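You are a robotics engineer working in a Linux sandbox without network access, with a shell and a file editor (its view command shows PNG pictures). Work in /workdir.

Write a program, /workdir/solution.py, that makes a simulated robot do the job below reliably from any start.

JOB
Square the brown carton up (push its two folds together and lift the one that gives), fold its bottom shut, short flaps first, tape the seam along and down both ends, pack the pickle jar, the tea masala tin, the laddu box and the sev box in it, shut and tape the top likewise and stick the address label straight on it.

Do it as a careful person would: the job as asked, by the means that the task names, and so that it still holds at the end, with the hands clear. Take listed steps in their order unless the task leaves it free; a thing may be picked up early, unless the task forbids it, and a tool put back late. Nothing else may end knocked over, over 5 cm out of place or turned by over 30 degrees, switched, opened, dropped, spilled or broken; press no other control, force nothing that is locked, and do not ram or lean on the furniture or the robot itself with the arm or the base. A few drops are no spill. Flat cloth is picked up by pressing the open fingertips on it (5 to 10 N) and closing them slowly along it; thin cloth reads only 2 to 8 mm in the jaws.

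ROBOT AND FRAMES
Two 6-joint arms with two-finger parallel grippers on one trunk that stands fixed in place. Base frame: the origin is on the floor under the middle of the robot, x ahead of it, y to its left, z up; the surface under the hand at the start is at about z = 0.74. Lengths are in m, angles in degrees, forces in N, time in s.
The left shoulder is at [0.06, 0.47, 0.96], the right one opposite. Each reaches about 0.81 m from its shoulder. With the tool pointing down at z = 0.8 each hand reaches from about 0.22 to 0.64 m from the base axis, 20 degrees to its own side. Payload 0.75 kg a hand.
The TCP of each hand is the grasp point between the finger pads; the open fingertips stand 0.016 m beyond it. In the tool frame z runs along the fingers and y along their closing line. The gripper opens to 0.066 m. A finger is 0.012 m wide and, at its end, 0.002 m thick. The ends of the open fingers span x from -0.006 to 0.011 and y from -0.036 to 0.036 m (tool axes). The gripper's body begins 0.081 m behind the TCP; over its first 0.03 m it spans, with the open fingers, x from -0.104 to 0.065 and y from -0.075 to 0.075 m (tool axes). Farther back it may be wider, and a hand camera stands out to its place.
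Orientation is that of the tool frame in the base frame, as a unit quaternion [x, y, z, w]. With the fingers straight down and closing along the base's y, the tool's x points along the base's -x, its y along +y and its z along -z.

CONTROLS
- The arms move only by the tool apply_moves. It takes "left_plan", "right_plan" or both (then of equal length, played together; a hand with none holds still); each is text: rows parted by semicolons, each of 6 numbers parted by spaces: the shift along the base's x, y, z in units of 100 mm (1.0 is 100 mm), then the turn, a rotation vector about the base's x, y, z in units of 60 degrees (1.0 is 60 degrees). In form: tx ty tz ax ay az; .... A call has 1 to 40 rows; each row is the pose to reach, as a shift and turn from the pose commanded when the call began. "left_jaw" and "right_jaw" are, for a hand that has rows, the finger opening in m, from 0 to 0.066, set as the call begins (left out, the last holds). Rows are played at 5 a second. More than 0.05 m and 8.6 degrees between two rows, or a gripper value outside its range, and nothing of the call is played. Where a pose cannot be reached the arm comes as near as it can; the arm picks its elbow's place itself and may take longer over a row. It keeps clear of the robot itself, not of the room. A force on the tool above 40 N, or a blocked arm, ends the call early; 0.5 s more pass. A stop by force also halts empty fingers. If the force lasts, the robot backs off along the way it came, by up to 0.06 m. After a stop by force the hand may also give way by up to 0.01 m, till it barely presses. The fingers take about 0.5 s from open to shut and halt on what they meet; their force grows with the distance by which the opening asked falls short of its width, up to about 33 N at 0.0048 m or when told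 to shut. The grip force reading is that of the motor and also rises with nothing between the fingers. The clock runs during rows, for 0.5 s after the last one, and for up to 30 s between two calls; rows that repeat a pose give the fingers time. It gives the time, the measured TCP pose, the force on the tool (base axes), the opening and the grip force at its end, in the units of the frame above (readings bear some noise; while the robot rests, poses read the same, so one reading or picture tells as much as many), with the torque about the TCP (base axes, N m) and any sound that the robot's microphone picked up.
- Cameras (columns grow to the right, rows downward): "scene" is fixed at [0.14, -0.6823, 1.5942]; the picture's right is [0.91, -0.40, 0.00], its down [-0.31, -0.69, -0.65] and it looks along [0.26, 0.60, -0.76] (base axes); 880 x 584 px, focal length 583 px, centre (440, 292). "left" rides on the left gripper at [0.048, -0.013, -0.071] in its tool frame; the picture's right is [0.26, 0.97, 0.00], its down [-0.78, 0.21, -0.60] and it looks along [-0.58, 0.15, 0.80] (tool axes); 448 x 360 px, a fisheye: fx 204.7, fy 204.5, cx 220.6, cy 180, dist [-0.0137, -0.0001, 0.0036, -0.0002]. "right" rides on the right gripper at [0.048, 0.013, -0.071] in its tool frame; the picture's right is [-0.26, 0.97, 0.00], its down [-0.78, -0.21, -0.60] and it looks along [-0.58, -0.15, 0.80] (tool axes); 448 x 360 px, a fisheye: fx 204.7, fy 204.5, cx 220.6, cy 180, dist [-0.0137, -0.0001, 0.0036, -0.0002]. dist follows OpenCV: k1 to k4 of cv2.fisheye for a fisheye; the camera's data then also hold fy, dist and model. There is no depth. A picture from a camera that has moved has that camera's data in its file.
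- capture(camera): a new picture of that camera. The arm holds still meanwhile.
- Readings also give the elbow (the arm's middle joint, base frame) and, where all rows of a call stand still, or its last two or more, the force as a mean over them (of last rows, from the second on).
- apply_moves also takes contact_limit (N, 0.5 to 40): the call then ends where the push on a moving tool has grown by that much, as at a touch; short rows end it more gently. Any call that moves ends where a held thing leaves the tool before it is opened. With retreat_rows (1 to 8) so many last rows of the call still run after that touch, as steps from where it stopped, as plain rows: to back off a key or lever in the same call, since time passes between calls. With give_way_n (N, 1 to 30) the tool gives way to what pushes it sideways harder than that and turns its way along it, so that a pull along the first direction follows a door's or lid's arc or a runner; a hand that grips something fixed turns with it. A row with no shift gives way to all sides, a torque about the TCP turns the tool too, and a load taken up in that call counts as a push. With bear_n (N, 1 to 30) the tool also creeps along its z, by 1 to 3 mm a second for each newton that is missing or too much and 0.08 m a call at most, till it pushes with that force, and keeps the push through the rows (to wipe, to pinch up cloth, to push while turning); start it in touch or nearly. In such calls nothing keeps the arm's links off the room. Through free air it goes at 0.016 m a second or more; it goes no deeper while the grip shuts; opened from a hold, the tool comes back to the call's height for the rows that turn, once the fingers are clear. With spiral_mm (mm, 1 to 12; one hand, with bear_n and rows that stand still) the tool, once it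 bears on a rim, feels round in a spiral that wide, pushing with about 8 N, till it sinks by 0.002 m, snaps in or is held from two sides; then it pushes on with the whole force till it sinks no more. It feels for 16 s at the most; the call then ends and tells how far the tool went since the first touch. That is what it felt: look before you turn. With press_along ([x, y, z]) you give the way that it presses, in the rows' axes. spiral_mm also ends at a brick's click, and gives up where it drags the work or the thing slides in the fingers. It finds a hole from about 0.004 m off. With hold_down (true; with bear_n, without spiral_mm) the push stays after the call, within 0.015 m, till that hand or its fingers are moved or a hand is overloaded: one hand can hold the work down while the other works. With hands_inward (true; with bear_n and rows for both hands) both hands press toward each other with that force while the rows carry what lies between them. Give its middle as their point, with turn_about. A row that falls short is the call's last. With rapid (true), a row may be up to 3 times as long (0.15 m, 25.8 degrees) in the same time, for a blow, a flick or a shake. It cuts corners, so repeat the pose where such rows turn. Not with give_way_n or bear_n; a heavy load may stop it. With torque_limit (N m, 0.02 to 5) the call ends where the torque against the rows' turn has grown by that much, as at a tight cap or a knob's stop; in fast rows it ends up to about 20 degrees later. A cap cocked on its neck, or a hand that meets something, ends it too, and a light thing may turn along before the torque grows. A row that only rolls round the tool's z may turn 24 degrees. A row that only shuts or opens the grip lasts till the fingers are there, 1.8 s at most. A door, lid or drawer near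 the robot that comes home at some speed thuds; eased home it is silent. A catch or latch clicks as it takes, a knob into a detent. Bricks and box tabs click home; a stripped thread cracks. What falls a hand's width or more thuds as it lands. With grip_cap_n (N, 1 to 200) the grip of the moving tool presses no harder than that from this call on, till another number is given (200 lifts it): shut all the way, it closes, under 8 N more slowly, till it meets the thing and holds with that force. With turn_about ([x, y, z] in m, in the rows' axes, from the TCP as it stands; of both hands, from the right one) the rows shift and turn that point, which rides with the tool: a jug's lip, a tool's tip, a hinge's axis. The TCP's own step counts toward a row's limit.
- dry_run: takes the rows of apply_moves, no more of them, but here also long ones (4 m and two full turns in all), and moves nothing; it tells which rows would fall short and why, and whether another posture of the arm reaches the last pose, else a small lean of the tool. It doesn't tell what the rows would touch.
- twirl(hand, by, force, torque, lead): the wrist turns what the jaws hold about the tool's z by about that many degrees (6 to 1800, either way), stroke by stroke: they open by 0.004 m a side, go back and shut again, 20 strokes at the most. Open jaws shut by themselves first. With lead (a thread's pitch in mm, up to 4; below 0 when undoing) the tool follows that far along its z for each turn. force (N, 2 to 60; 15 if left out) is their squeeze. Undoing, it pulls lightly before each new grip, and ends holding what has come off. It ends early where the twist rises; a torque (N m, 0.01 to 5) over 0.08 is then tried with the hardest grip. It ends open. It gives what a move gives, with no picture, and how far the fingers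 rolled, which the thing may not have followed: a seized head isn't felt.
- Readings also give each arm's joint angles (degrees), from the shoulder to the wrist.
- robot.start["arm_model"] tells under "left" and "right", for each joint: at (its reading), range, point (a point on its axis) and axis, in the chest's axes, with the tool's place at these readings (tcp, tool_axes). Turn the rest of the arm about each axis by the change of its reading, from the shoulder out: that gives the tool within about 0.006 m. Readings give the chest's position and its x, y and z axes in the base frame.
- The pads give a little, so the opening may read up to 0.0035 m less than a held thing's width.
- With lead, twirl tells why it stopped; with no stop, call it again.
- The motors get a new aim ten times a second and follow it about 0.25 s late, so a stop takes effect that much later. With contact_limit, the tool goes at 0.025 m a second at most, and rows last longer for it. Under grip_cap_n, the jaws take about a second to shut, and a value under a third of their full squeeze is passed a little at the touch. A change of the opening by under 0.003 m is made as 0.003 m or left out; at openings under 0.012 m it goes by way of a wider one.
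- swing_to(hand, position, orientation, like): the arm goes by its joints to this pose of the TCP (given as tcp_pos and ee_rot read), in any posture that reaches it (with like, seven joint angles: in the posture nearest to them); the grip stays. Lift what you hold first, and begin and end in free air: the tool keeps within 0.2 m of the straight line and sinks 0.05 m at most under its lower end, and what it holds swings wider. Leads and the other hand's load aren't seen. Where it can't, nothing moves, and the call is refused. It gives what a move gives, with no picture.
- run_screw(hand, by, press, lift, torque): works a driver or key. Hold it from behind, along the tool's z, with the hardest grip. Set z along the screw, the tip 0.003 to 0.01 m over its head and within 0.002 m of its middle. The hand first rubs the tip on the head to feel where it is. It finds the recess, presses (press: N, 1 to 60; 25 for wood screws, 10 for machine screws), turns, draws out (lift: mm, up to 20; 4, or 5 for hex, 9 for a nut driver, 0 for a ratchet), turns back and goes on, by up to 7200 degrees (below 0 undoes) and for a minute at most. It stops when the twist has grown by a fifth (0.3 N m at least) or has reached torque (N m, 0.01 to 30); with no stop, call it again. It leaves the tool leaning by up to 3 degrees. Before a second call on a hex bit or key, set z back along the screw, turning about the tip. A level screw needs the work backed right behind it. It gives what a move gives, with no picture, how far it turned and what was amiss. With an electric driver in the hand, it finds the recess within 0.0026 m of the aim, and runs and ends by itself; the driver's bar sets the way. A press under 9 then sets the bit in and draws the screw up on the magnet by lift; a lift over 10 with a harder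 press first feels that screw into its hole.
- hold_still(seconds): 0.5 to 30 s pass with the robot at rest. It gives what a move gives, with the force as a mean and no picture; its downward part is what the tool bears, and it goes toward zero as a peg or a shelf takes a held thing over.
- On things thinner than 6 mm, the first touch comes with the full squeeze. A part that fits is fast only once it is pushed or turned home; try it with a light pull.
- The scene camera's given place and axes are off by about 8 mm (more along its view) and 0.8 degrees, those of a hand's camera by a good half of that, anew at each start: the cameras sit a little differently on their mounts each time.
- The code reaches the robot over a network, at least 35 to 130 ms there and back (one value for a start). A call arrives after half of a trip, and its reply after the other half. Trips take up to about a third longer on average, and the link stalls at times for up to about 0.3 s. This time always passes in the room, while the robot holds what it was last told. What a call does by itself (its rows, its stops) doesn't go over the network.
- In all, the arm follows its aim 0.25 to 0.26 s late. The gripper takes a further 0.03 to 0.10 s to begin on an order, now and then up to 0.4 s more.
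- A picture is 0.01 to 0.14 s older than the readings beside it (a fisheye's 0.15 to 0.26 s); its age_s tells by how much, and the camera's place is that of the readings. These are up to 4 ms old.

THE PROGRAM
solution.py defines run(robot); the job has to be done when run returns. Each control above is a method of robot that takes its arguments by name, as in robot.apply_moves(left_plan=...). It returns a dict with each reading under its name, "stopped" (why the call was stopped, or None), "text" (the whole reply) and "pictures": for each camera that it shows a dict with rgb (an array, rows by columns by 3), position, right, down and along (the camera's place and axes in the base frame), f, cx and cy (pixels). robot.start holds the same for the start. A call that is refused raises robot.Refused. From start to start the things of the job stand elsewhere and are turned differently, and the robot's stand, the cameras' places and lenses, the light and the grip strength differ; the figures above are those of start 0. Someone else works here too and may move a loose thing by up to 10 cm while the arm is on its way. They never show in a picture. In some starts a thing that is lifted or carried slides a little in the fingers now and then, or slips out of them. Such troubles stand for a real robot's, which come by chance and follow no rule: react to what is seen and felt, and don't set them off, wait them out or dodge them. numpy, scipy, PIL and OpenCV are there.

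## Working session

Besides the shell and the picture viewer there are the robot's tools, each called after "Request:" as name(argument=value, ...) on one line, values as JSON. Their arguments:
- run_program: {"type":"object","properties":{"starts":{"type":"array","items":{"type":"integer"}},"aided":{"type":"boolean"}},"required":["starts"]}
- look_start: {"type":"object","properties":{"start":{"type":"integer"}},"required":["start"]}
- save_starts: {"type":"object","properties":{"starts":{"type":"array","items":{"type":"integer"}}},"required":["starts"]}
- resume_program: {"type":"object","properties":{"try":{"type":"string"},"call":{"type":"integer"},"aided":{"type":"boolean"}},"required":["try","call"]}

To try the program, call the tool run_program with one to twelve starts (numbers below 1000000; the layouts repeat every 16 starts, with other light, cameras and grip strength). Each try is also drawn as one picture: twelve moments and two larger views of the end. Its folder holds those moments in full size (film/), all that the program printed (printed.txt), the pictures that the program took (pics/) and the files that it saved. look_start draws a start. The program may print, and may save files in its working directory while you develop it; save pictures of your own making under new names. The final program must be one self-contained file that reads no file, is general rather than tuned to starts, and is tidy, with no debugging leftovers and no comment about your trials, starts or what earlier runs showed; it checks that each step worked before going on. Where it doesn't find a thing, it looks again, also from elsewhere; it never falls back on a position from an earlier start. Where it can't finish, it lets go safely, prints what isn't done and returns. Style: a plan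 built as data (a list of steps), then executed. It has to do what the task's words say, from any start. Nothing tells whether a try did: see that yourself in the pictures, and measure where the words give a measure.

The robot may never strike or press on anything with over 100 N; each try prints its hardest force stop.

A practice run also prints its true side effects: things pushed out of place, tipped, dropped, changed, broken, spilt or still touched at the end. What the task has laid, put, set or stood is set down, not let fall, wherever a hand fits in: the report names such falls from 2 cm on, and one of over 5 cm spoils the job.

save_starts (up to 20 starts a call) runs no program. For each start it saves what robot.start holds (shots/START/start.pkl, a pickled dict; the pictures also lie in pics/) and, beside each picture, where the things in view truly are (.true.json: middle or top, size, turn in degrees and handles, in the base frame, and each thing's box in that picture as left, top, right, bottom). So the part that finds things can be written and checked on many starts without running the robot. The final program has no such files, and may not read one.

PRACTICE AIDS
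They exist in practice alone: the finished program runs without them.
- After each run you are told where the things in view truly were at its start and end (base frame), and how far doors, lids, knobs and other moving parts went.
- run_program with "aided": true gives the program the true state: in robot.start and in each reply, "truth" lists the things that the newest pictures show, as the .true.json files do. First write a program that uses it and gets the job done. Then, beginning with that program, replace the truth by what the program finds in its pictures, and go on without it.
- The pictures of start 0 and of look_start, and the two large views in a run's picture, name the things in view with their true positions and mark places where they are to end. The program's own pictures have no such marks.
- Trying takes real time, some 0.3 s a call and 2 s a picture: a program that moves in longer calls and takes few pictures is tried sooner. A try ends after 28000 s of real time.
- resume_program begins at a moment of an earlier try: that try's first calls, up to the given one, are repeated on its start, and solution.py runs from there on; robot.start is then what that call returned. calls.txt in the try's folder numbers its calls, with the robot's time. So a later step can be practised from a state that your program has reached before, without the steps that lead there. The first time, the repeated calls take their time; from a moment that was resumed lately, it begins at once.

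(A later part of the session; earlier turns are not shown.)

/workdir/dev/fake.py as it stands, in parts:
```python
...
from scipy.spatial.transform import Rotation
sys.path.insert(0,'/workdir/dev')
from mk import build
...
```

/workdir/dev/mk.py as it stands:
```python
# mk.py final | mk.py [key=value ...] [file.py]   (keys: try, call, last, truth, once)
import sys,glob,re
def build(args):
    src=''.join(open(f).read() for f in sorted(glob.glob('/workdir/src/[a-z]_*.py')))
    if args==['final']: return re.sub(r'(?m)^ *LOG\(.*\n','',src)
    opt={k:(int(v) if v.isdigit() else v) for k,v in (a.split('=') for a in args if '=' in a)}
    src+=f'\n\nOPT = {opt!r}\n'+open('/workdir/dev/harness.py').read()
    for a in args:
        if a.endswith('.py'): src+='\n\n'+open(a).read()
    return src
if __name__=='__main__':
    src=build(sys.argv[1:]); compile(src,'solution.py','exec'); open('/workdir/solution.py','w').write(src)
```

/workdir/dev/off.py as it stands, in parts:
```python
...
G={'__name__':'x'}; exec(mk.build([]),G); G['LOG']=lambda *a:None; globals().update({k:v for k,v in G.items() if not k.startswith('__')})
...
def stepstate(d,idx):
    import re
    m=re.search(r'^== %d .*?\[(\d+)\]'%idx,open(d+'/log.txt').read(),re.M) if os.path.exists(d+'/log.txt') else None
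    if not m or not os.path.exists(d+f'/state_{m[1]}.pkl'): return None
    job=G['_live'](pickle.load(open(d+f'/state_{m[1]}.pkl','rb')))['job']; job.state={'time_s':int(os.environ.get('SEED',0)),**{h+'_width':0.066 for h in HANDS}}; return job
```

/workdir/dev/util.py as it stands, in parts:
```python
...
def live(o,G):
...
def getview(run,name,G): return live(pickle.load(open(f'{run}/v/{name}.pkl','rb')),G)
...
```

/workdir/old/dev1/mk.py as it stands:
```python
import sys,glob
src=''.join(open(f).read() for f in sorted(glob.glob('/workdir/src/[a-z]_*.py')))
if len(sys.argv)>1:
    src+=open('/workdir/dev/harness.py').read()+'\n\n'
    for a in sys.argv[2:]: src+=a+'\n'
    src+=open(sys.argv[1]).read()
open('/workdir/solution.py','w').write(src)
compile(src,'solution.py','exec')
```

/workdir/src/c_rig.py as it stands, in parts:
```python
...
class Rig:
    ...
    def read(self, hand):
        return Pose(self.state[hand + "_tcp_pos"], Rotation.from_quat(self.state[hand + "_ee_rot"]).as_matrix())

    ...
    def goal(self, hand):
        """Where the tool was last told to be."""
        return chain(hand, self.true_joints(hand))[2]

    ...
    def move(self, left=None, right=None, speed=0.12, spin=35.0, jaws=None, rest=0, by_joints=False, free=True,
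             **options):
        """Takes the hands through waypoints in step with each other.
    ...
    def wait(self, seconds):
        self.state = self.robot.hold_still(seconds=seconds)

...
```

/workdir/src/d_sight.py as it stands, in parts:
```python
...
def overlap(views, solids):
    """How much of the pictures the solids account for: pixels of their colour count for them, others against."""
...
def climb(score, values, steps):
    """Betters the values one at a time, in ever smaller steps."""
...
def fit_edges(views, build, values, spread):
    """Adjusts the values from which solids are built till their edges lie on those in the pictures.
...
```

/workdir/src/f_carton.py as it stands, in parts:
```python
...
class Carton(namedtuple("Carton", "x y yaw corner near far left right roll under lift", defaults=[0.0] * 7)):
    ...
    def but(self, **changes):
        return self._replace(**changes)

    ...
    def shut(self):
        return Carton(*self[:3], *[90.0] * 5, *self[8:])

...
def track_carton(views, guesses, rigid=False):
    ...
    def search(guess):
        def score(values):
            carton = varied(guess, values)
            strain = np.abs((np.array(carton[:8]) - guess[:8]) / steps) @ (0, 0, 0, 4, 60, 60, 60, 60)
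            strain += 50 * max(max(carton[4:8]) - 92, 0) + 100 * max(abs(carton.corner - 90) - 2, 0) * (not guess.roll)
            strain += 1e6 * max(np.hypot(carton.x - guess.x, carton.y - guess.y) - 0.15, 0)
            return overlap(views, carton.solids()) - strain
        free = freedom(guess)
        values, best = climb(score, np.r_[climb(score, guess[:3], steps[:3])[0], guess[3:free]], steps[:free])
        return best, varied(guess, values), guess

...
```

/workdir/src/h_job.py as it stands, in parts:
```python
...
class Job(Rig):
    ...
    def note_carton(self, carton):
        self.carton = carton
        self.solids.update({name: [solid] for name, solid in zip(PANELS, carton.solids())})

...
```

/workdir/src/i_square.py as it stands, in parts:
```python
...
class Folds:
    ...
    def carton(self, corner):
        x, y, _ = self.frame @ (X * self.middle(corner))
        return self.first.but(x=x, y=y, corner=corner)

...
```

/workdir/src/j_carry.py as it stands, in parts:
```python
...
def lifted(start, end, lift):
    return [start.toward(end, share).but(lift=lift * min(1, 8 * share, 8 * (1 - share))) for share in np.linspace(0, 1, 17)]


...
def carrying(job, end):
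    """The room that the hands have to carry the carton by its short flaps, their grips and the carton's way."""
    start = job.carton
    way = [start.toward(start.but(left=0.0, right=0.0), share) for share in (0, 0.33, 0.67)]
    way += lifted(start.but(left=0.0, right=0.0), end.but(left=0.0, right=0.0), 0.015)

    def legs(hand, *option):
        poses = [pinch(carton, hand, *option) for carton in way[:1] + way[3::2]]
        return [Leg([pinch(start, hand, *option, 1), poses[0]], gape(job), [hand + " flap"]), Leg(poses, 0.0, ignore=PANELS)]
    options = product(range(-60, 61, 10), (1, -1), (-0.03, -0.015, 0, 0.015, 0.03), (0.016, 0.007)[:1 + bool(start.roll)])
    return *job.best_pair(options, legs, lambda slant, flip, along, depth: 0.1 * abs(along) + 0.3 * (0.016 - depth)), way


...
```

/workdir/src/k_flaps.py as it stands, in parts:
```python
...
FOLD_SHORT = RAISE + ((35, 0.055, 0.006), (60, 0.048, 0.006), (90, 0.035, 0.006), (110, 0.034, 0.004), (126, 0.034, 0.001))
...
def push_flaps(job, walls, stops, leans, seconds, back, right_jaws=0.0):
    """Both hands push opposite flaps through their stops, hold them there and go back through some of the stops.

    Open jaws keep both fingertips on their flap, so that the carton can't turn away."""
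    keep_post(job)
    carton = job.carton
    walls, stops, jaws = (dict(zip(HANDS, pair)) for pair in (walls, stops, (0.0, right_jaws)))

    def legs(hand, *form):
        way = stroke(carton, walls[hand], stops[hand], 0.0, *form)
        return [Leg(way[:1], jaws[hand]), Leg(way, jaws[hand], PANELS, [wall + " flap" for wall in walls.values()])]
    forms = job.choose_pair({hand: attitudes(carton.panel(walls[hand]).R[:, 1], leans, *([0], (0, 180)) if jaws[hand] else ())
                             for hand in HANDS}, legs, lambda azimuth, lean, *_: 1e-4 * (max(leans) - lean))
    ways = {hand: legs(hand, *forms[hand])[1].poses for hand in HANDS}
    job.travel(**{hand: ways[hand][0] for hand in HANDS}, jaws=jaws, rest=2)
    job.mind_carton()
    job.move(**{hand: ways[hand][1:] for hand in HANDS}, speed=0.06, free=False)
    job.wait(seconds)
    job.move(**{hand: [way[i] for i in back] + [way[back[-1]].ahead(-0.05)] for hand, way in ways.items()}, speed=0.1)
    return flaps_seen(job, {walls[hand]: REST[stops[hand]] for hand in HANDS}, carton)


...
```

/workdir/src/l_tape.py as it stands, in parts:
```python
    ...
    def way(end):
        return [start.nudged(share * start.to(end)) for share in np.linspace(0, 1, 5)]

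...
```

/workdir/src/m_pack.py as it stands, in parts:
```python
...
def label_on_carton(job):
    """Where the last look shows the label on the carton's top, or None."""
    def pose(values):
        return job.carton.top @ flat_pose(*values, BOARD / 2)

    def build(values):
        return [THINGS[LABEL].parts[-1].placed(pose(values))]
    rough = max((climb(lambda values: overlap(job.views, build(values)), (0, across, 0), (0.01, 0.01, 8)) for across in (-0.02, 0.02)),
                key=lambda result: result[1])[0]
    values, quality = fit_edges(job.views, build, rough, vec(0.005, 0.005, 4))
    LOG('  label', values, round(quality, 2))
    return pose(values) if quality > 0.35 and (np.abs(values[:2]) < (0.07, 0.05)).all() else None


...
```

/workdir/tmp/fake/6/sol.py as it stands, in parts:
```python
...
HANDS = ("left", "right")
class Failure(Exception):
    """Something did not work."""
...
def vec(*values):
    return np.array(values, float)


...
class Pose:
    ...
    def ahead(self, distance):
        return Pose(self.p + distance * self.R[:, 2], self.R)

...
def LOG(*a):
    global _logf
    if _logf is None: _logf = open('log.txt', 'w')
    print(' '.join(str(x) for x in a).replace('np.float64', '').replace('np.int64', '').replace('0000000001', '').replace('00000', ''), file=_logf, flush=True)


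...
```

```bash
cd /workdir; sed -n 1,62p src/f_carton.py; sed -n '/^def overlap/,/^def edge_finds/p' src/d_sight.py | head -60; grep -n "LABEL" src/g_things.py
```

```text
# ---------------------------------------------------------------- the erected carton

WALLS = ("near", "far", "left", "right")
FLAPS = tuple(wall + " flap" for wall in WALLS)
PANELS = WALLS + FLAPS + tuple(wall + " foot" for wall in WALLS)
HINGES = vec(0.048, 0.048, 0.044, 0.044)
PANEL_HALVES = np.array([(span / 2 + BOARD / 2, BOARD / 2, hinge) for span, hinge in zip((LENGTH, LENGTH, WIDTH, WIDTH), HINGES)]
                        + [(span / 2 - 0.003, BOARD / 2, FLAP / 2) for span in (LENGTH, LENGTH, WIDTH, WIDTH)] * 2)


class Carton(namedtuple("Carton", "x y yaw corner near far left right roll under lift", defaults=[0.0] * 7)):
    """The carton on the table. Its x runs along it toward the robot's right, its z toward the end being worked on.

    corner is the angle between two walls (90: square); near, far, left and right are the angles of the flaps at the
    working end and under is that of the other four (90: shut). With a roll of 0 it stands, working end up; with
    one of 90 it lies, that end toward the robot."""

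    def but(self, **changes):
        return self._replace(**changes)

    def toward(self, end, share):
        return Carton(*(np.array(self) + share * (np.array(end) - np.array(self))))

    def shut(self):
        return Carton(*self[:3], *[90.0] * 5, *self[8:])

    @property
    def is_shut(self):
        return self == self.shut()

    def flipped(self):
        """The same lying carton, reckoned from its other end."""
        return Carton(self.x, self.y, self.yaw, 180 - self.corner, *[self.under] * 4, self.roll + 180, 90.0)

    @cached_property
    def _panels(self):
        """The middles and axes of walls and flaps in the carton's frame; y points out of a panel's outer face."""
        c, s = cos_sin(self.corner)
        out = np.array([-Y, Y, (-s, c, 0), (s, -c, 0)])
        along = out[:, [1, 0, 2]] * (1, -1, 0)
        walls = np.array([(-c * WIDTH, -s * WIDTH, 0), (c * WIDTH, s * WIDTH, 0), -X * LENGTH, X * LENGTH]) / 2 + out * BOARD / 2
        middles, axes = [walls], [np.stack([along, out, np.tile(Z, (4, 1))], 2)]
        for end, angles in ((Z, self[4:8]), (-Z, [self.under] * 4)):
            c, s = cos_sin(np.array(angles)[:, None])
            middles.append(walls + HINGES[:, None] * end + FLAP / 2 * (end * c - out * s))
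            axes.append(np.stack([along * end[2], out * c + end * s, end * c - out * s], 2))
        return np.concatenate(middles), np.concatenate(axes)

    @cached_property
    def pose(self):
        R = turn(Z, self.yaw) @ turn(X, self.roll)
        middles, axes = self._panels
        lowest = (middles @ R[2] - (np.abs(R[2] @ axes) * PANEL_HALVES).sum(1)).min()
        return Pose((self.x, self.y, TABLE + self.lift - lowest), R)

    @property
    def top(self):
        """The frame in the middle of the working end, on the level of the long flaps' hinges."""
        return self.pose.ahead(HINGES[0])

def overlap(views, solids):
    """How much of the pictures the solids account for: pixels of their colour count for them, others against."""
    solids = [solid for solid in solids if solid.colour]
    corners = [solid.corners() for solid in solids]
    colours = list(dict.fromkeys(solid.colour for solid in solids))
    total = 0.0
    for view in views:
        pixels = np.clip(8 * view.project(np.concatenate(corners)) - 4, -3e4, 3e4).astype(np.int32)
        painted = np.zeros(view.evidence(colours[0]).shape, np.uint8)
        for solid, points in zip(solids, np.split(pixels, np.cumsum([len(c) for c in corners]))):
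            cv2.fillConvexPoly(painted, cv2.convexHull(points), 1 + colours.index(solid.colour), shift=4)
        total += sum(view.evidence(colour)[painted == 1 + i].sum() for i, colour in enumerate(colours))
    return total


def climb(score, values, steps):
    """Betters the values one at a time, in ever smaller steps."""
    values, best = np.array(values, float), score(values)
    for size in (1.0, 0.5, 0.25, 0.12):
        for _ in range(8):
            before = best
            for move in np.r_[np.diag(steps), -np.diag(steps)] * size:
                trial = score(values + move)
                if trial > best:
                    values, best = values + move, trial
            if best == before:
                break
    return values, best


def edge_finds(view, solids, reach, only=None):
6:GUN, LABEL = "tape gun", "address label"
8:LABEL_SIZE = vec(0.114, 0.076, 0.0006)
21:    LABEL: Thing("right", TABLE + 0.075, [-30, -10, 10, 30], [
23:        block((0, 0, 0), LABEL_SIZE, "white")]),
```

```bash
cd /workdir/dev; cat > /tmp/e.py << 'EOF'
import sys; sys.path.insert(0,'/workdir/dev'); from ed import sub
sub('m_pack.py','''    rough = max((climb(lambda values: overlap(job.views, build(values)), (0, across, 0), (0.01, 0.01, 8)) for across in (-0.02, 0.02)),
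                key=lambda result: result[1])[0]
    values, quality = fit_edges(job.views, build, rough, vec(0.005, 0.005, 4))
    LOG('  label', values, round(quality, 2))
    return pose(values) if quality > 0.35 and (np.abs(values[:2]) < (0.07, 0.05)).all() else None
''','''
    def score(values):
        return overlap(job.views, build(values)) if (np.abs(values[:2]) < (0.05, 0.04)).all() else -np.inf
    starts = [vec(0, across, 0) for across in (-0.02, 0.02)]
    starts += [climb(score, start, (0.01, 0.01, 8))[0] for start in starts]
    values, quality = max((fit_edges(job.views, build, start, vec(0.005, 0.005, 4)) for start in starts), key=lambda fit: fit[1])
    LOG('  label', values, round(quality, 2))
    return pose(values) if quality > 0.5 else None
''')
sub('j_carry.py','''    way += lifted(start.but(left=0.0, right=0.0), end.but(left=0.0, right=0.0), 0.015)
''','''    way += lifted(start.but(left=0.0, right=0.0), end.but(corner=90.0, left=0.0, right=0.0), 0.015)
''')
sub('k_flaps.py','''    job.wait(seconds)
    job.move(**{hand: [way[i] for i in back] + [way[back[-1]].ahead(-0.05)] for hand, way in ways.items()}, speed=0.1)
''','''    caught = max(job.pose(hand).p[2] - job.goal(hand).p[2] for hand in HANDS) > 0.028
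    job.wait(0.5 if caught else seconds)
    job.move(**{hand: [way[i] for i in back] + [way[back[-1]].ahead(-0.05)] for hand, way in ways.items()}, speed=0.1)
    if caught:
        job.note_carton(carton.but(**dict.fromkeys(walls.values(), 40.0)) if FOLD_SHORT in stops.values() else carton)
        raise Failure("a flap catches on something")
''')
EOF
python3 /tmp/e.py; cat > /tmp/t.py << 'EOF'
from off import *
import re, multiprocessing as mp
def work(d):
    job=stepstate(d,26)
    if job is None: return ''
    T=open(d+'/log.txt').read(); out=[]
    i=T.index('== 26'); before=re.findall(r'track \[(\d+)\] \((\S+) (\S+) (\S+)',T[:i])[-1:]
    for n,x,y,yaw in before+re.findall(r'track \[(\d+)\] \((\S+) (\S+) (\S+)',T[i:]):
        try: c=live(pickle.load(open(glob.glob(f'{d}/v/{int(n):04d}_track*')[0],'rb')),G); job.views=[getview(d,v,G) for v in c['views']]
        except Exception as e: out.append(repr(e)); continue
        job.carton=job.carton.but(x=float(x)/1000,y=float(y)/1000,yaw=float(yaw)).shut()
        G['LOG']=lambda t,v,q: out.append('%s:%.2f(%.0f %.0f %.0f)'%(n,q,v[0]*1000,v[1]*1000,v[2]))
        label_on_carton(job)
    return d[-11:]+' '+' '.join(out)
with mp.Pool(2) as p:
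    for r in p.imap(work,sorted(glob.glob('/workdir/runs/08[58]_*')+glob.glob('/workdir/runs/093_*'))):
        if r: print(r)
EOF
PYTHONPATH=/workdir/dev:$PYTHONPATH python3 /tmp/t.py
```

```text
085_start33 425:0.16(41 32 -0) 457:0.15(50 31 -1) 482:0.95(-1 22 3) 489:0.92(0 23 3)
085_start38 418:0.38(42 33 0) 456:0.92(12 -22 2) 463:0.92(11 -22 2)
085_start40 429:0.29(48 34 -0) 468:0.96(-6 -18 1) 475:0.93(-5 -17 0)
085_start43 392:0.28(-48 36 0) 419:0.96(11 21 -1) 426:0.92(13 22 -1)
085_start44 426:0.18(0 -36 0) 465:0.90(6 -21 0) 472:0.95(6 -21 0)
085_start45 404:0.39(42 35 -2) 429:0.93(2 22 -1) 436:0.89(2 22 -1)
085_start47 387:0.05(-0 35 1) 413:0.81(-2 -16 -0) 420:0.96(-1 -17 -0)
085_start49 471:0.14(45 36 65) 509:0.93(3 24 3) 516:0.92(4 24 3)
085_start52 462:0.16(1 37 -0) 500:0.86(4 -21 2) 507:0.90(3 -22 2)
085_start61 405:0.20(0 -15 0) 430:0.94(10 20 1) 437:0.94(11 20 1)
088_start68 437:0.40(44 -35 -0) 475:0.88(1 -22 2) 482:0.90(1 -21 2)
088_start71 423:0.08(1 -37 3) 449:0.87(4 16 0) 456:0.86(5 16 0)
088_start73 392:0.25(44 38 0) 416:0.94(-4 -41 20) 423:0.94(-3 -41 21) 431:0.94(-3 -40 20) 438:0.96(-3 -42 21) 446:0.91(-3 -41 21) 453:0.92(-2 -41 21) 461:0.94(-3 -41 20) 468:0.96(-3 -41 21) 476:0.91(-3 -40 20) 483:0.99(-3 -41 21)
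088_start75 447:0.41(44 33 1) 474:0.87(-1 23 -0) 481:0.94(-0 22 -0)
088_start76 485:0.22(1 -36 0) 524:0.84(4 -17 4) 531:0.90(4 -16 4)
088_start78 429:0.20(48 33 54) 466:0.90(5 -19 2) 473:0.83(5 -19 2)
088_start82 422:0.25(45 36 0) 460:0.83(-7 -22 1) 467:0.95(-8 -22 1)
088_start86 406:0.37(46 34 0) 443:0.96(12 -23 -0) 450:0.96(11 -23 -0)
93_start202 421:0.37(47 35 4) 447:0.86(3 19 -1) 455:0.91(3 19 -1) 462:0.93(3 19 -2)
93_start205 409:0.26(47 34 1) 434:0.89(-3 19 -1) 441:0.89(-3 20 -0)
93_start207 396:0.30(9 39 -1) 420:0.90(-4 -17 -2) 427:0.89(-4 -17 -2)
93_start208 403:0.40(47 35 -1) 428:0.85(2 -23 -1) 436:0.86(2 -23 -1) 443:0.94(2 -23 -0)
93_start209 465:0.42(48 35 3) 503:0.87(-5 24 3) 510:0.96(-4 25 3)
93_start211 472:0.26(42 37 0) 497:0.87(4 -22 -3) 504:0.96(4 -21 -3)
93_start212 465:0.27(-3 40 0) 503:0.84(4 -19 2) 510:0.87(4 -19 2)
93_start213 418:0.30(46 -34 1) 450:0.12(-1 34 -0) 465:0.28(45 -33 2) 487:0.92(-0 16 -1) 494:0.93(-1 15 -1)
93_start214 594:0.21(46 -34 -1) 630:0.94(-2 -27 0) 637:0.86(-2 -24 1)
93_start217 397:0.33(44 33 0) 422:0.95(-1 -20 -0) 429:0.92(-0 -20 -1)
93_start219 386:0.16(51 37 -1) 412:0.88(-2 22 -0) 419:0.98(-3 22 0)
093_start74 403:0.26(3 38 -2) 429:0.94(7 18 2) 436:0.94(7 17 1)
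```

```bash
cd /workdir/dev; cat > /tmp/e.py << 'EOF'
import sys; sys.path.insert(0,'/workdir/dev'); from ed import sub
sub('m_pack.py','if quality > 0.5 else None\n','if quality > 0.6 else None\n')
sub('k_flaps.py','''        job.note_carton(carton.but(**dict.fromkeys(walls.values(), 40.0)) if FOLD_SHORT in stops.values() else carton)
''','')
EOF
python3 /tmp/e.py; cat > /tmp/t2.py << 'EOF'
import re,glob
for d in sorted(glob.glob('/workdir/runs/08[58]_*')+glob.glob('/workdir/runs/093_*')):
    try: L=open(d+'/log.txt').read().split('\n')
    except: continue
    st=None
    for i,l in enumerate(L):
        m=re.match(r'== (\d+)',l); st=m[1] if m else st
        if l.startswith('  choose push_flaps'):
            for b in L[i+1:i+7]:
                z=[int(x) for x in re.findall(r"', \[-?\d+, -?\d+, (-?\d+),",b)]
                if b.startswith('   mv') and len(z)==2 and max(z)>17: print(d[-11:],st,b)
EOF
python3 /tmp/t2.py; python3 dry.py 3,5,8,21,24 '093_*' | grep -v '\[\]'
```

```text
085_start38 6    mv 126 ('l', [4, -2, 20, -2, -1, 0], [6, -9, 6]) ('r', [-5, 3, 4, 1, 0, 0], [-1, 2, 8])
085_start49 6    mv 133 ('l', [13, -1, 46, -4, -3, 0], [8, -3, 20]) ('r', [-5, 14, 42, 4, -2, 0], [-7, 0, 36])
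085_start49 7    mv 166 ('l', [7, 1, 19, -2, -1, 0], [5, -4, 5]) ('r', [-3, 6, 7, 1, -1, 0], [-2, -1, 6])
088_start64 6    mv 124 ('l', [6, -2, 36, -3, -2, 0], [2, -4, 8]) ('r', [-3, 6, 14, 1, 0, 0], [1, 0, 5])
93_start202 6    mv 120 ('l', [13, -2, 40, -4, -3, 0], [4, 0, 23]) ('r', [-6, 15, 42, 4, -2, 0], [-6, 0, 37])
93_start202 7    mv 144 ('l', [7, 0, 18, -2, -1, 0], [6, -9, 4]) ('r', [-4, 5, 5, 1, 0, 0], [0, 3, 4])
```

```bash
cd /workdir; python3 dev/mk.py
```

```text
(no output)
```

Request:
run_program(starts=[211,209,214,202,200,204,206,210,215,216,201,203], aided=true)

```text
start 211: the program ran to its end; ended at 1114 s after 478 calls; force stops 0; side effects: none; picture: runs/094_start211/film.png
truly, at the start (base frame, m): pickle jar middle [0.368, 0.274, 0.78], turned 53.0 degrees; brown carton inside top [0.382, -0.01, 0.813], turned -90.0 degrees; tea masala tin middle [0.436, 0.341, 0.779], turned 39.0 degrees; laddu box middle [0.44, 0.2, 0.764], turned 48.0 degrees; sev box middle [0.509, 0.268, 0.766], turned 48.0 degrees; address label middle [0.393, -0.495, 0.815], turned -90.0 degrees; brown carton left bottom flap middle [0.345, 0.025, 0.748], turned to 0.0 degrees (shut 90.0, open 0.0); brown carton left wall middle [0.424, 0.025, 0.748], turned to 2.0 degrees (shut 90.0, open 0.0); brown carton front bottom flap middle [0.341, -0.01, 0.742], turned to 0.0 degrees (shut 90.0, open 0.0); yellow tray middle [0.441, 0.268, 0.746], turned 45.0 degrees; brown carton back bottom flap middle [0.341, -0.15, 0.751], turned to 0.0 degrees (shut 90.0, open 0.0); brown carton left top flap middle [0.504, 0.025, 0.748], turned to 0.0 degrees (shut 90.0, open 0.0); brown carton right bottom flap middle [0.345, -0.185, 0.744], turned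 to -0.0 degrees (shut 90.0, open 0.0); brown carton front top flap middle [0.508, -0.01, 0.742], turned to 0.0 degrees (shut 90.0, open 0.0); brown carton back wall middle [0.425, -0.15, 0.751], turned to 178.0 degrees (shut 90.0, open 0.0); brown carton right wall middle [0.425, -0.185, 0.744], turned to 2.0 degrees (shut 90.0, open 0.0)
truly, at the end (base frame, m): brown carton middle [0.397, -0.071, 0.79], turned -36.0 degrees; address label middle [0.35, -0.148, 0.84], turned 53.0 degrees; label feeder middle [0.419, -0.495, 0.777], turned -90.0 degrees; red tape gun middle [0.468, -0.355, 0.769], turned -16.0 degrees; brown carton back top flap middle [0.334, -0.159, 0.838], turned to 90.0 degrees (shut 90.0, open 0.0); brown carton right top flap middle [0.413, -0.171, 0.834], turned to 89.9 degrees (shut 90.0, open 0.0); brown carton back wall middle [0.313, -0.187, 0.79], turned to 90.5 degrees (shut 90.0, open 0.0); yellow tray middle [0.441, 0.268, 0.746], turned 45.0 degrees; brown carton right wall middle [0.442, -0.192, 0.79], turned to 89.5 degrees (shut 90.0, open 0.0); brown carton front top flap middle [0.376, -0.099, 0.838], turned to 90.2 degrees (shut 90.0, open 0.0); brown carton left top flap middle [0.298, -0.087, 0.834], turned to 89.9 degrees (shut 90.0, open 0.0); brown carton left wall middle [0.269, -0.066, 0.79], turned to 89.5 degrees (shut 90.0, open 0.0)
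truly, parts that move: brown carton left bottom flap turns from 90 (shut) to 0 (open) degrees: 0 at the start, -0.4 to 131.3 on the way, 89.7 at the end; brown carton left wall turns from 90 (shut) to 0 (open) degrees: 2 at the start, 2 to 135 on the way, 89.5 at the end; brown carton front bottom flap turns from 90 (shut) to 0 (open) degrees: 0 at the start, -3.5 to 90.3 on the way, 90 at the end; brown carton back bottom flap turns from 90 (shut) to 0 (open) degrees: 0 at the start, -1.3 to 90.3 on the way, 90 at the end; brown carton left top flap turns from 90 (shut) to 0 (open) degrees: 0 at the start, -82.3 to 101.7 on the way, 89.9 at the end; brown carton right bottom flap turns from 90 (shut) to 0 (open) degrees: -0 at the start, -1 to 125.4 on the way, 89.7 at the end; brown carton front top flap turns from 90 (shut) to 0 (open) degrees: 0 at the start, -80.9 to 90.3 on the way, 90.2 at the end; brown carton back wall turns from 90 (shut) to 0 (open) degrees: 178 at the start, 45 to 178 on the way, 90.5 at the end

start 209: the program ran to its end; ended at 1220 s after 532 calls; force stops 0; side effects: none; picture: runs/094_start209/film.png
truly, at the start (base frame, m): brown carton middle [0.427, 0.05, 0.742], turned -91.0 degrees; pickle jar middle [0.53, 0.464, 0.78], turned -54.0 degrees; brown carton inside top [0.384, 0.051, 0.813], turned -91.0 degrees; tea masala tin middle [0.576, 0.379, 0.779], turned -68.0 degrees; laddu box middle [0.44, 0.415, 0.764], turned -59.0 degrees; sev box middle [0.486, 0.33, 0.766], turned -59.0 degrees; address label middle [0.382, -0.46, 0.815], turned -82.0 degrees; brown carton back bottom flap middle [0.34, -0.088, 0.751], turned to 0.0 degrees (shut 90.0, open 0.0); brown carton front bottom flap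 middle [0.343, 0.052, 0.742], turned to 0.0 degrees (shut 90.0, open 0.0); brown carton left bottom flap middle [0.347, 0.087, 0.748], turned to 0.0 degrees (shut 90.0, open 0.0); brown carton back wall middle [0.424, -0.09, 0.751], turned to 178.0 degrees (shut 90.0, open 0.0); brown carton left wall middle [0.427, 0.085, 0.748], turned to 2.0 degrees (shut 90.0, open 0.0); brown carton back top flap middle [0.508, -0.091, 0.751], turned to 0.0 degrees (shut 90.0, open 0.0); brown carton front top flap middle [0.51, 0.049, 0.742], turned to 0.0 degrees (shut 90.0, open 0.0); brown carton left top flap middle [0.507, 0.084, 0.748], turned to 0.0 degrees (shut 90.0, open 0.0); red tape gun middle [0.446, -0.28, 0.769], turned -7.0 degrees
truly, at the end (base frame, m): brown carton middle [0.416, -0.051, 0.79], turned -36.0 degrees; address label middle [0.39, -0.094, 0.84], turned -125.0 degrees; label feeder middle [0.407, -0.457, 0.777], turned -82.0 degrees; red tape gun middle [0.448, -0.279, 0.769], turned -8.0 degrees; yellow tray middle [0.505, 0.395, 0.746], turned -62.0 degrees; brown carton back top flap middle [0.355, -0.139, 0.838], turned to 89.8 degrees (shut 90.0, open 0.0); brown carton back wall middle [0.334, -0.168, 0.79], turned to 90.6 degrees (shut 90.0, open 0.0); brown carton right wall middle [0.462, -0.172, 0.79], turned to 89.4 degrees (shut 90.0, open 0.0); brown carton front top flap middle [0.396, -0.08, 0.838], turned to 90.3 degrees (shut 90.0, open 0.0); brown carton left top flap middle [0.317, -0.068, 0.834], turned to 90.0 degrees (shut 90.0, open 0.0); folded yellow t-shirt middle [0.483, -0.759, 0.77], turned -89.0 degrees
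truly, parts that move: brown carton back bottom flap turns from 90 (shut) to 0 (open) degrees: 0 at the start, -1.3 to 90.3 on the way, 90 at the end; brown carton front bottom flap turns from 90 (shut) to 0 (open) degrees: 0 at the start, -2.1 to 90.3 on the way, 90 at the end; brown carton left bottom flap turns from 90 (shut) to 0 (open) degrees: 0 at the start, -0.3 to 131.9 on the way, 89.7 at the end; brown carton back wall turns from 90 (shut) to 0 (open) degrees: 178 at the start, 45 to 178 on the way, 90.6 at the end; brown carton left wall turns from 90 (shut) to 0 (open) degrees: 2 at the start, 2 to 135 on the way, 89.4 at the end; brown carton back top flap turns from 90 (shut) to 0 (open) degrees: 0 at the start, -82.2 to 90.3 on the way, 89.8 at the end; brown carton front top flap turns from 90 (shut) to 0 (open) degrees: 0 at the start, -82.8 to 90.3 on the way, 90.3 at the end; brown carton left top flap turns from 90 (shut) to 0 (open) degrees: 0 at the start, -81.4 to 101.3 on the way, 90 at the end

start 214: the program ran to its end; ended at 1094 s after 465 calls; force stops 0; side effects: none; picture: runs/094_start214/film.png
truly, at the start (base frame, m): brown carton middle [0.459, 0.052, 0.742], turned -99.0 degrees; pickle jar middle [0.489, 0.381, 0.78], turned 59.0 degrees; brown carton inside top [0.417, 0.058, 0.813], turned -99.0 degrees; tea masala tin middle [0.549, 0.456, 0.779], turned 45.0 degrees; laddu box middle [0.57, 0.317, 0.764], turned 54.0 degrees; sev box middle [0.63, 0.392, 0.766], turned 54.0 degrees; address label middle [0.452, -0.461, 0.815], turned -85.0 degrees; brown carton back bottom flap middle [0.355, -0.074, 0.751], turned to 0.0 degrees (shut 90.0, open 0.0); brown carton back wall middle [0.438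, -0.086, 0.751], turned to 178.0 degrees (shut 90.0, open 0.0); brown carton front bottom flap middle [0.376, 0.064, 0.742], turned to 0.0 degrees (shut 90.0, open 0.0); brown carton left bottom flap middle [0.385, 0.099, 0.748], turned to 0.0 degrees (shut 90.0, open 0.0); brown carton left wall middle [0.464, 0.087, 0.748], turned to 2.0 degrees (shut 90.0, open 0.0); brown carton back top flap middle [0.521, -0.099, 0.751], turned to 0.0 degrees (shut 90.0, open 0.0); brown carton front top flap middle [0.542, 0.039, 0.742], turned to 0.0 degrees (shut 90.0, open 0.0); brown carton left top flap middle [0.543, 0.075, 0.748], turned to 0.0 degrees (shut 90.0, open 0.0); red tape gun middle [0.498, -0.28, 0.769], turned -3.0 degrees
truly, at the end (base frame, m): brown carton middle [0.475, -0.025, 0.79], turned -24.0 degrees; address label middle [0.442, -0.113, 0.842], turned 68.0 degrees; label feeder middle [0.477, -0.458, 0.777], turned -85.0 degrees; red tape gun middle [0.496, -0.278, 0.769], turned -4.0 degrees; brown carton back wall middle [0.416, -0.156, 0.79], turned to 90.2 degrees (shut 90.0, open 0.0); brown carton back top flap middle [0.43, -0.124, 0.838], turned to 89.5 degrees (shut 90.0, open 0.0); yellow tray middle [0.562, 0.384, 0.746], turned 51.0 degrees; brown carton right top flap middle [0.51, -0.12, 0.834], turned to 89.9 degrees (shut 90.0, open 0.0); brown carton left top flap middle [0.38, -0.062, 0.834], turned to 89.9 degrees (shut 90.0, open 0.0); brown carton front top flap middle [0.46, -0.058, 0.838], turned to 90.2 degrees (shut 90.0, open 0.0); brown carton left wall middle [0.348, -0.047, 0.79], turned to 89.8 degrees (shut 90.0, open 0.0)
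truly, parts that move: brown carton back bottom flap turns from 90 (shut) to 0 (open) degrees: 0 at the start, 0 to 90.3 on the way, 90 at the end; brown carton back wall turns from 90 (shut) to 0 (open) degrees: 178 at the start, 45 to 178 on the way, 90.2 at the end; brown carton front bottom flap turns from 90 (shut) to 0 (open) degrees: 0 at the start, 0 to 90.3 on the way, 90 at the end; brown carton left bottom flap turns from 90 (shut) to 0 (open) degrees: 0 at the start, -1.2 to 123.3 on the way, 89.7 at the end; brown carton left wall turns from 90 (shut) to 0 (open) degrees: 2 at the start, 2 to 135 on the way, 89.8 at the end; brown carton back top flap turns from 90 (shut) to 0 (open) degrees: 0 at the start, -77.8 to 90.3 on the way, 89.5 at the end; brown carton front top flap turns from 90 (shut) to 0 (open) degrees: 0 at the start, -77.6 to 90.3 on the way, 90.2 at the end; brown carton left top flap turns from 90 (shut) to 0 (open) degrees: 0 at the start, -86 to 101.2 on the way, 89.9 at the end

start 202: the program ran to its end; ended at 1011 s after 427 calls; force stops 0; side effects: none; picture: runs/094_start202/film.png
truly, at the start (base frame, m): brown carton middle [0.39, -0.073, 0.742], turned -72.0 degrees; pickle jar middle [0.533, 0.308, 0.78], turned -97.0 degrees; brown carton inside top [0.35, -0.086, 0.813], turned -72.0 degrees; tea masala tin middle [0.507, 0.215, 0.779], turned -111.0 degrees; laddu box middle [0.433, 0.335, 0.764], turned -102.0 degrees; sev box middle [0.408, 0.242, 0.766], turned -102.0 degrees; address label middle [0.412, -0.55, 0.815], turned -108.0 degrees; yellow tray middle [0.467, 0.276, 0.746], turned -105.0 degrees; brown carton back bottom flap middle [0.355, -0.232, 0.751], turned to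 0.0 degrees (shut 90.0, open 0.0); brown carton front bottom flap middle [0.311, -0.099, 0.742], turned to 0.0 degrees (shut 90.0, open 0.0); brown carton left bottom flap middle [0.304, -0.065, 0.748], turned to 0.0 degrees (shut 90.0, open 0.0); brown carton back wall middle [0.434, -0.206, 0.751], turned to 178.0 degrees (shut 90.0, open 0.0); brown carton left wall middle [0.38, -0.04, 0.748], turned to 2.0 degrees (shut 90.0, open 0.0); brown carton right bottom flap middle [0.369, -0.264, 0.744], turned to -0.0 degrees (shut 90.0, open 0.0); brown carton left top flap middle [0.455, -0.015, 0.748], turned to 0.0 degrees (shut 90.0, open 0.0); brown carton back top flap middle [0.514, -0.18, 0.751], turned to 0.0 degrees (shut 90.0, open 0.0)
truly, at the end (base frame, m): brown carton middle [0.399, -0.067, 0.79], turned -34.0 degrees; address label middle [0.37, -0.115, 0.84], turned 57.0 degrees; red tape gun middle [0.413, -0.393, 0.769], turned -10.0 degrees; label feeder middle [0.437, -0.558, 0.777], turned -107.0 degrees; brown carton back top flap middle [0.34, -0.158, 0.838], turned to 90.1 degrees (shut 90.0, open 0.0); brown carton back wall middle [0.32, -0.187, 0.79], turned to 91.0 degrees (shut 90.0, open 0.0); brown carton right top flap middle [0.418, -0.167, 0.834], turned to 89.9 degrees (shut 90.0, open 0.0); yellow tray middle [0.467, 0.276, 0.746], turned -105.0 degrees; brown carton right wall middle [0.448, -0.187, 0.79], turned to 89.0 degrees (shut 90.0, open 0.0); brown carton front top flap middle [0.379, -0.096, 0.838], turned to 90.2 degrees (shut 90.0, open 0.0); brown carton left top flap middle [0.301, -0.087, 0.834], turned to 89.9 degrees (shut 90.0, open 0.0); brown carton left wall middle [0.271, -0.067, 0.79], turned to 89.0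 degrees (shut 90.0, open 0.0)
truly, parts that move: brown carton back bottom flap turns from 90 (shut) to 0 (open) degrees: 0 at the start, -1.1 to 90.3 on the way, 90 at the end; brown carton front bottom flap turns from 90 (shut) to 0 (open) degrees: 0 at the start, -1.4 to 90.4 on the way, 90 at the end; brown carton left bottom flap turns from 90 (shut) to 0 (open) degrees: 0 at the start, -0.2 to 131.3 on the way, 89.7 at the end; brown carton back wall turns from 90 (shut) to 0 (open) degrees: 178 at the start, 45.2 to 178 on the way, 91 at the end; brown carton left wall turns from 90 (shut) to 0 (open) degrees: 2 at the start, 2 to 134.8 on the way, 89 at the end; brown carton right bottom flap turns from 90 (shut) to 0 (open) degrees: -0 at the start, -1.4 to 131.8 on the way, 89.7 at the end; brown carton left top flap turns from 90 (shut) to 0 (open) degrees: 0 at the start, -83.8 to 101 on the way, 89.9 at the end; brown carton back top flap turns from 90 (shut) to 0 (open) degrees: 0 at the start, -81.5 to 90.3 on the way, 90.1 at the end

start 200: the program ran to its end; ended at 1146 s after 486 calls; force stops 0; side effects: none; picture: runs/094_start200/film.png
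truly, at the start (base frame, m): brown carton middle [0.425, 0.09, 0.742], turned -90.0 degrees; pickle jar middle [0.429, 0.327, 0.78], turned 140.0 degrees; brown carton inside top [0.382, 0.09, 0.813], turned -90.0 degrees; tea masala tin middle [0.365, 0.398, 0.779], turned 126.0 degrees; laddu box middle [0.506, 0.395, 0.764], turned 135.0 degrees; sev box middle [0.442, 0.467, 0.766], turned 135.0 degrees; address label middle [0.393, -0.395, 0.815], turned -90.0 degrees; brown carton back bottom flap middle [0.341, -0.05, 0.751], turned to 0.0 degrees (shut 90.0, open 0.0); brown carton back wall middle [0.425, -0.05, 0.751], turned to 178.0 degrees (shut 90.0, open 0.0); brown carton front bottom flap middle [0.341, 0.09, 0.742], turned to 0.0 degrees (shut 90.0, open 0.0); brown carton back top flap middle [0.508, -0.05, 0.751], turned to 0.0 degrees (shut 90.0, open 0.0); brown carton left bottom flap middle [0.345, 0.125, 0.748], turned to 0.0 degrees (shut 90.0, open 0.0); brown carton left wall middle [0.425, 0.125, 0.748], turned to 2.0 degrees (shut 90.0, open 0.0); brown carton front top flap middle [0.508, 0.09, 0.742], turned to 0.0 degrees (shut 90.0, open 0.0); brown carton left top flap middle [0.504, 0.125, 0.748], turned to 0.0 degrees (shut 90.0, open 0.0); red tape gun middle [0.46, -0.255, 0.769], turned 0.0 degrees
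truly, at the end (base frame, m): brown carton middle [0.446, -0.001, 0.79], turned -34.0 degrees; address label middle [0.401, -0.075, 0.84], turned 57.0 degrees; label feeder middle [0.419, -0.395, 0.777], turned -90.0 degrees; yellow tray middle [0.438, 0.399, 0.746], turned 132.0 degrees; red tape gun middle [0.459, -0.246, 0.769], turned -9.0 degrees; brown carton back wall middle [0.368, -0.121, 0.79], turned to 91.0 degrees (shut 90.0, open 0.0); brown carton back top flap middle [0.388, -0.092, 0.838], turned to 89.9 degrees (shut 90.0, open 0.0); brown carton right top flap middle [0.466, -0.101, 0.834], turned to 89.9 degrees (shut 90.0, open 0.0); folded yellow t-shirt middle [0.483, -0.709, 0.77], turned -89.0 degrees; folded yellow t-shirt middle [0.487, -0.705, 0.75], turned -91.0 degrees; brown carton right wall middle [0.496, -0.121, 0.79], turned to 89.0 degrees (shut 90.0, open 0.0)
truly, parts that move: brown carton back bottom flap turns from 90 (shut) to 0 (open) degrees: 0 at the start, -0.3 to 90.3 on the way, 90 at the end; brown carton back wall turns from 90 (shut) to 0 (open) degrees: 178 at the start, 47.6 to 178 on the way, 91 at the end; brown carton front bottom flap turns from 90 (shut) to 0 (open) degrees: 0 at the start, -1 to 90.3 on the way, 90 at the end; brown carton back top flap turns from 90 (shut) to 0 (open) degrees: 0 at the start, -77.6 to 90.3 on the way, 89.9 at the end; brown carton left bottom flap turns from 90 (shut) to 0 (open) degrees: 0 at the start, -0.5 to 130.5 on the way, 89.7 at the end; brown carton left wall turns from 90 (shut) to 0 (open) degrees: 2 at the start, 2 to 132.4 on the way, 89 at the end; brown carton front top flap turns from 90 (shut) to 0 (open) degrees: 0 at the start, -80.6 to 90.3 on the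 way, 90.2 at the end; brown carton left top flap turns from 90 (shut) to 0 (open) degrees: 0 at the start, -88.4 to 95.7 on the way, 89.9 at the end

start 204: the program ran to its end; ended at 1286 s after 548 calls; force stops 0; side effects: none; picture: runs/094_start204/film.png
truly, at the start (base frame, m): brown carton middle [0.432, 0.126, 0.742], turned -83.0 degrees; pickle jar middle [0.468, 0.466, 0.78], turned -11.0 degrees; brown carton inside top [0.39, 0.121, 0.813], turned -83.0 degrees; tea masala tin middle [0.559, 0.435, 0.779], turned -25.0 degrees; laddu box middle [0.434, 0.369, 0.764], turned -16.0 degrees; sev box middle [0.525, 0.337, 0.766], turned -16.0 degrees; address label middle [0.38, -0.349, 0.815], turned -88.0 degrees; brown carton back bottom flap middle [0.364, -0.023, 0.751], turned to 0.0 degrees (shut 90.0, open 0.0); brown carton back wall middle [0.448, -0.013, 0.751], turned to 178.0 degrees (shut 90.0, open 0.0); brown carton front bottom flap middle [0.348, 0.116, 0.742], turned to 0.0 degrees (shut 90.0, open 0.0); red tape gun middle [0.447, -0.187, 0.769], turned 0.0 degrees; brown carton back top flap middle [0.531, -0.004, 0.751], turned to 0.0 degrees (shut 90.0, open 0.0); brown carton left bottom flap middle [0.348, 0.152, 0.748], turned to 0.0 degrees (shut 90.0, open 0.0); brown carton left wall middle [0.428, 0.161, 0.748], turned to 2.0 degrees (shut 90.0, open 0.0); brown carton front top flap middle [0.515, 0.135, 0.742], turned to 0.0 degrees (shut 90.0, open 0.0); brown carton left top flap middle [0.507, 0.17, 0.748], turned to 0.0 degrees (shut 90.0, open 0.0)
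truly, at the end (base frame, m): brown carton middle [0.447, 0.053, 0.79], turned -8.0 degrees; address label middle [0.433, -0.036, 0.84], turned -96.0 degrees; label feeder middle [0.406, -0.348, 0.777], turned -88.0 degrees; yellow tray middle [0.495, 0.399, 0.746], turned -19.0 degrees; folded yellow t-shirt middle [0.483, -0.659, 0.77], turned -89.0 degrees; red tape gun middle [0.451, -0.188, 0.769], turned 0.0 degrees; folded yellow t-shirt middle [0.487, -0.655, 0.75], turned -91.0 degrees; brown carton back wall middle [0.427, -0.09, 0.79], turned to 90.6 degrees (shut 90.0, open 0.0); brown carton back top flap middle [0.433, -0.054, 0.838], turned to 89.8 degrees (shut 90.0, open 0.0)
truly, parts that move: brown carton back bottom flap turns from 90 (shut) to 0 (open) degrees: 0 at the start, -1.4 to 90.3 on the way, 90 at the end; brown carton back wall turns from 90 (shut) to 0 (open) degrees: 178 at the start, 45 to 178 on the way, 90.6 at the end; brown carton front bottom flap turns from 90 (shut) to 0 (open) degrees: 0 at the start, -3 to 90.3 on the way, 90 at the end; brown carton back top flap turns from 90 (shut) to 0 (open) degrees: 0 at the start, -83.9 to 90.3 on the way, 89.8 at the end; brown carton left bottom flap turns from 90 (shut) to 0 (open) degrees: 0 at the start, -0.2 to 132 on the way, 89.7 at the end; brown carton left wall turns from 90 (shut) to 0 (open) degrees: 2 at the start, 2 to 135 on the way, 89.4 at the end; brown carton front top flap turns from 90 (shut) to 0 (open) degrees: 0 at the start, -76.6 to 90.3 on the way, 90.2 at the end; brown carton left top flap turns from 90 (shut) to 0 (open) degrees: 0 at the start, -81.7 to 101.3 on the way, 89.9 at the end

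start 206: the program ran to its end; ended at 1180 s after 491 calls; force stops 0; side effects: none; picture: runs/094_start206/film.png
truly, at the start (base frame, m): brown carton middle [0.452, 0.076, 0.742], turned -104.0 degrees; pickle jar middle [0.48, 0.287, 0.78], turned 162.0 degrees; brown carton inside top [0.411, 0.086, 0.813], turned -104.0 degrees; tea masala tin middle [0.394, 0.33, 0.779], turned 148.0 degrees; laddu box middle [0.526, 0.379, 0.764], turned 157.0 degrees; sev box middle [0.44, 0.422, 0.766], turned 157.0 degrees; address label middle [0.374, -0.402, 0.815], turned -93.0 degrees; brown carton back bottom flap middle [0.337, -0.039, 0.751], turned to 0.0 degrees (shut 90.0, open 0.0); brown carton right bottom flap middle [0.332, -0.074, 0.744], turned to -0.0 degrees (shut 90.0, open 0.0); brown carton back wall middle [0.418, -0.06, 0.751], turned to 178.0 degrees (shut 90.0, open 0.0); brown carton right wall middle [0.41, -0.094, 0.744], turned to 2.0 degrees (shut 90.0, open 0.0); brown carton front bottom flap middle [0.37, 0.096, 0.742], turned to 0.0 degrees (shut 90.0, open 0.0); brown carton back top flap middle [0.5, -0.08, 0.751], turned to 0.0 degrees (shut 90.0, open 0.0); brown carton right top flap middle [0.487, -0.113, 0.744], turned to -0.0 degrees (shut 90.0, open 0.0); brown carton left bottom flap middle [0.383, 0.129, 0.748], turned to 0.0 degrees (shut 90.0, open 0.0); yellow tray middle [0.462, 0.357, 0.746], turned 154.0 degrees
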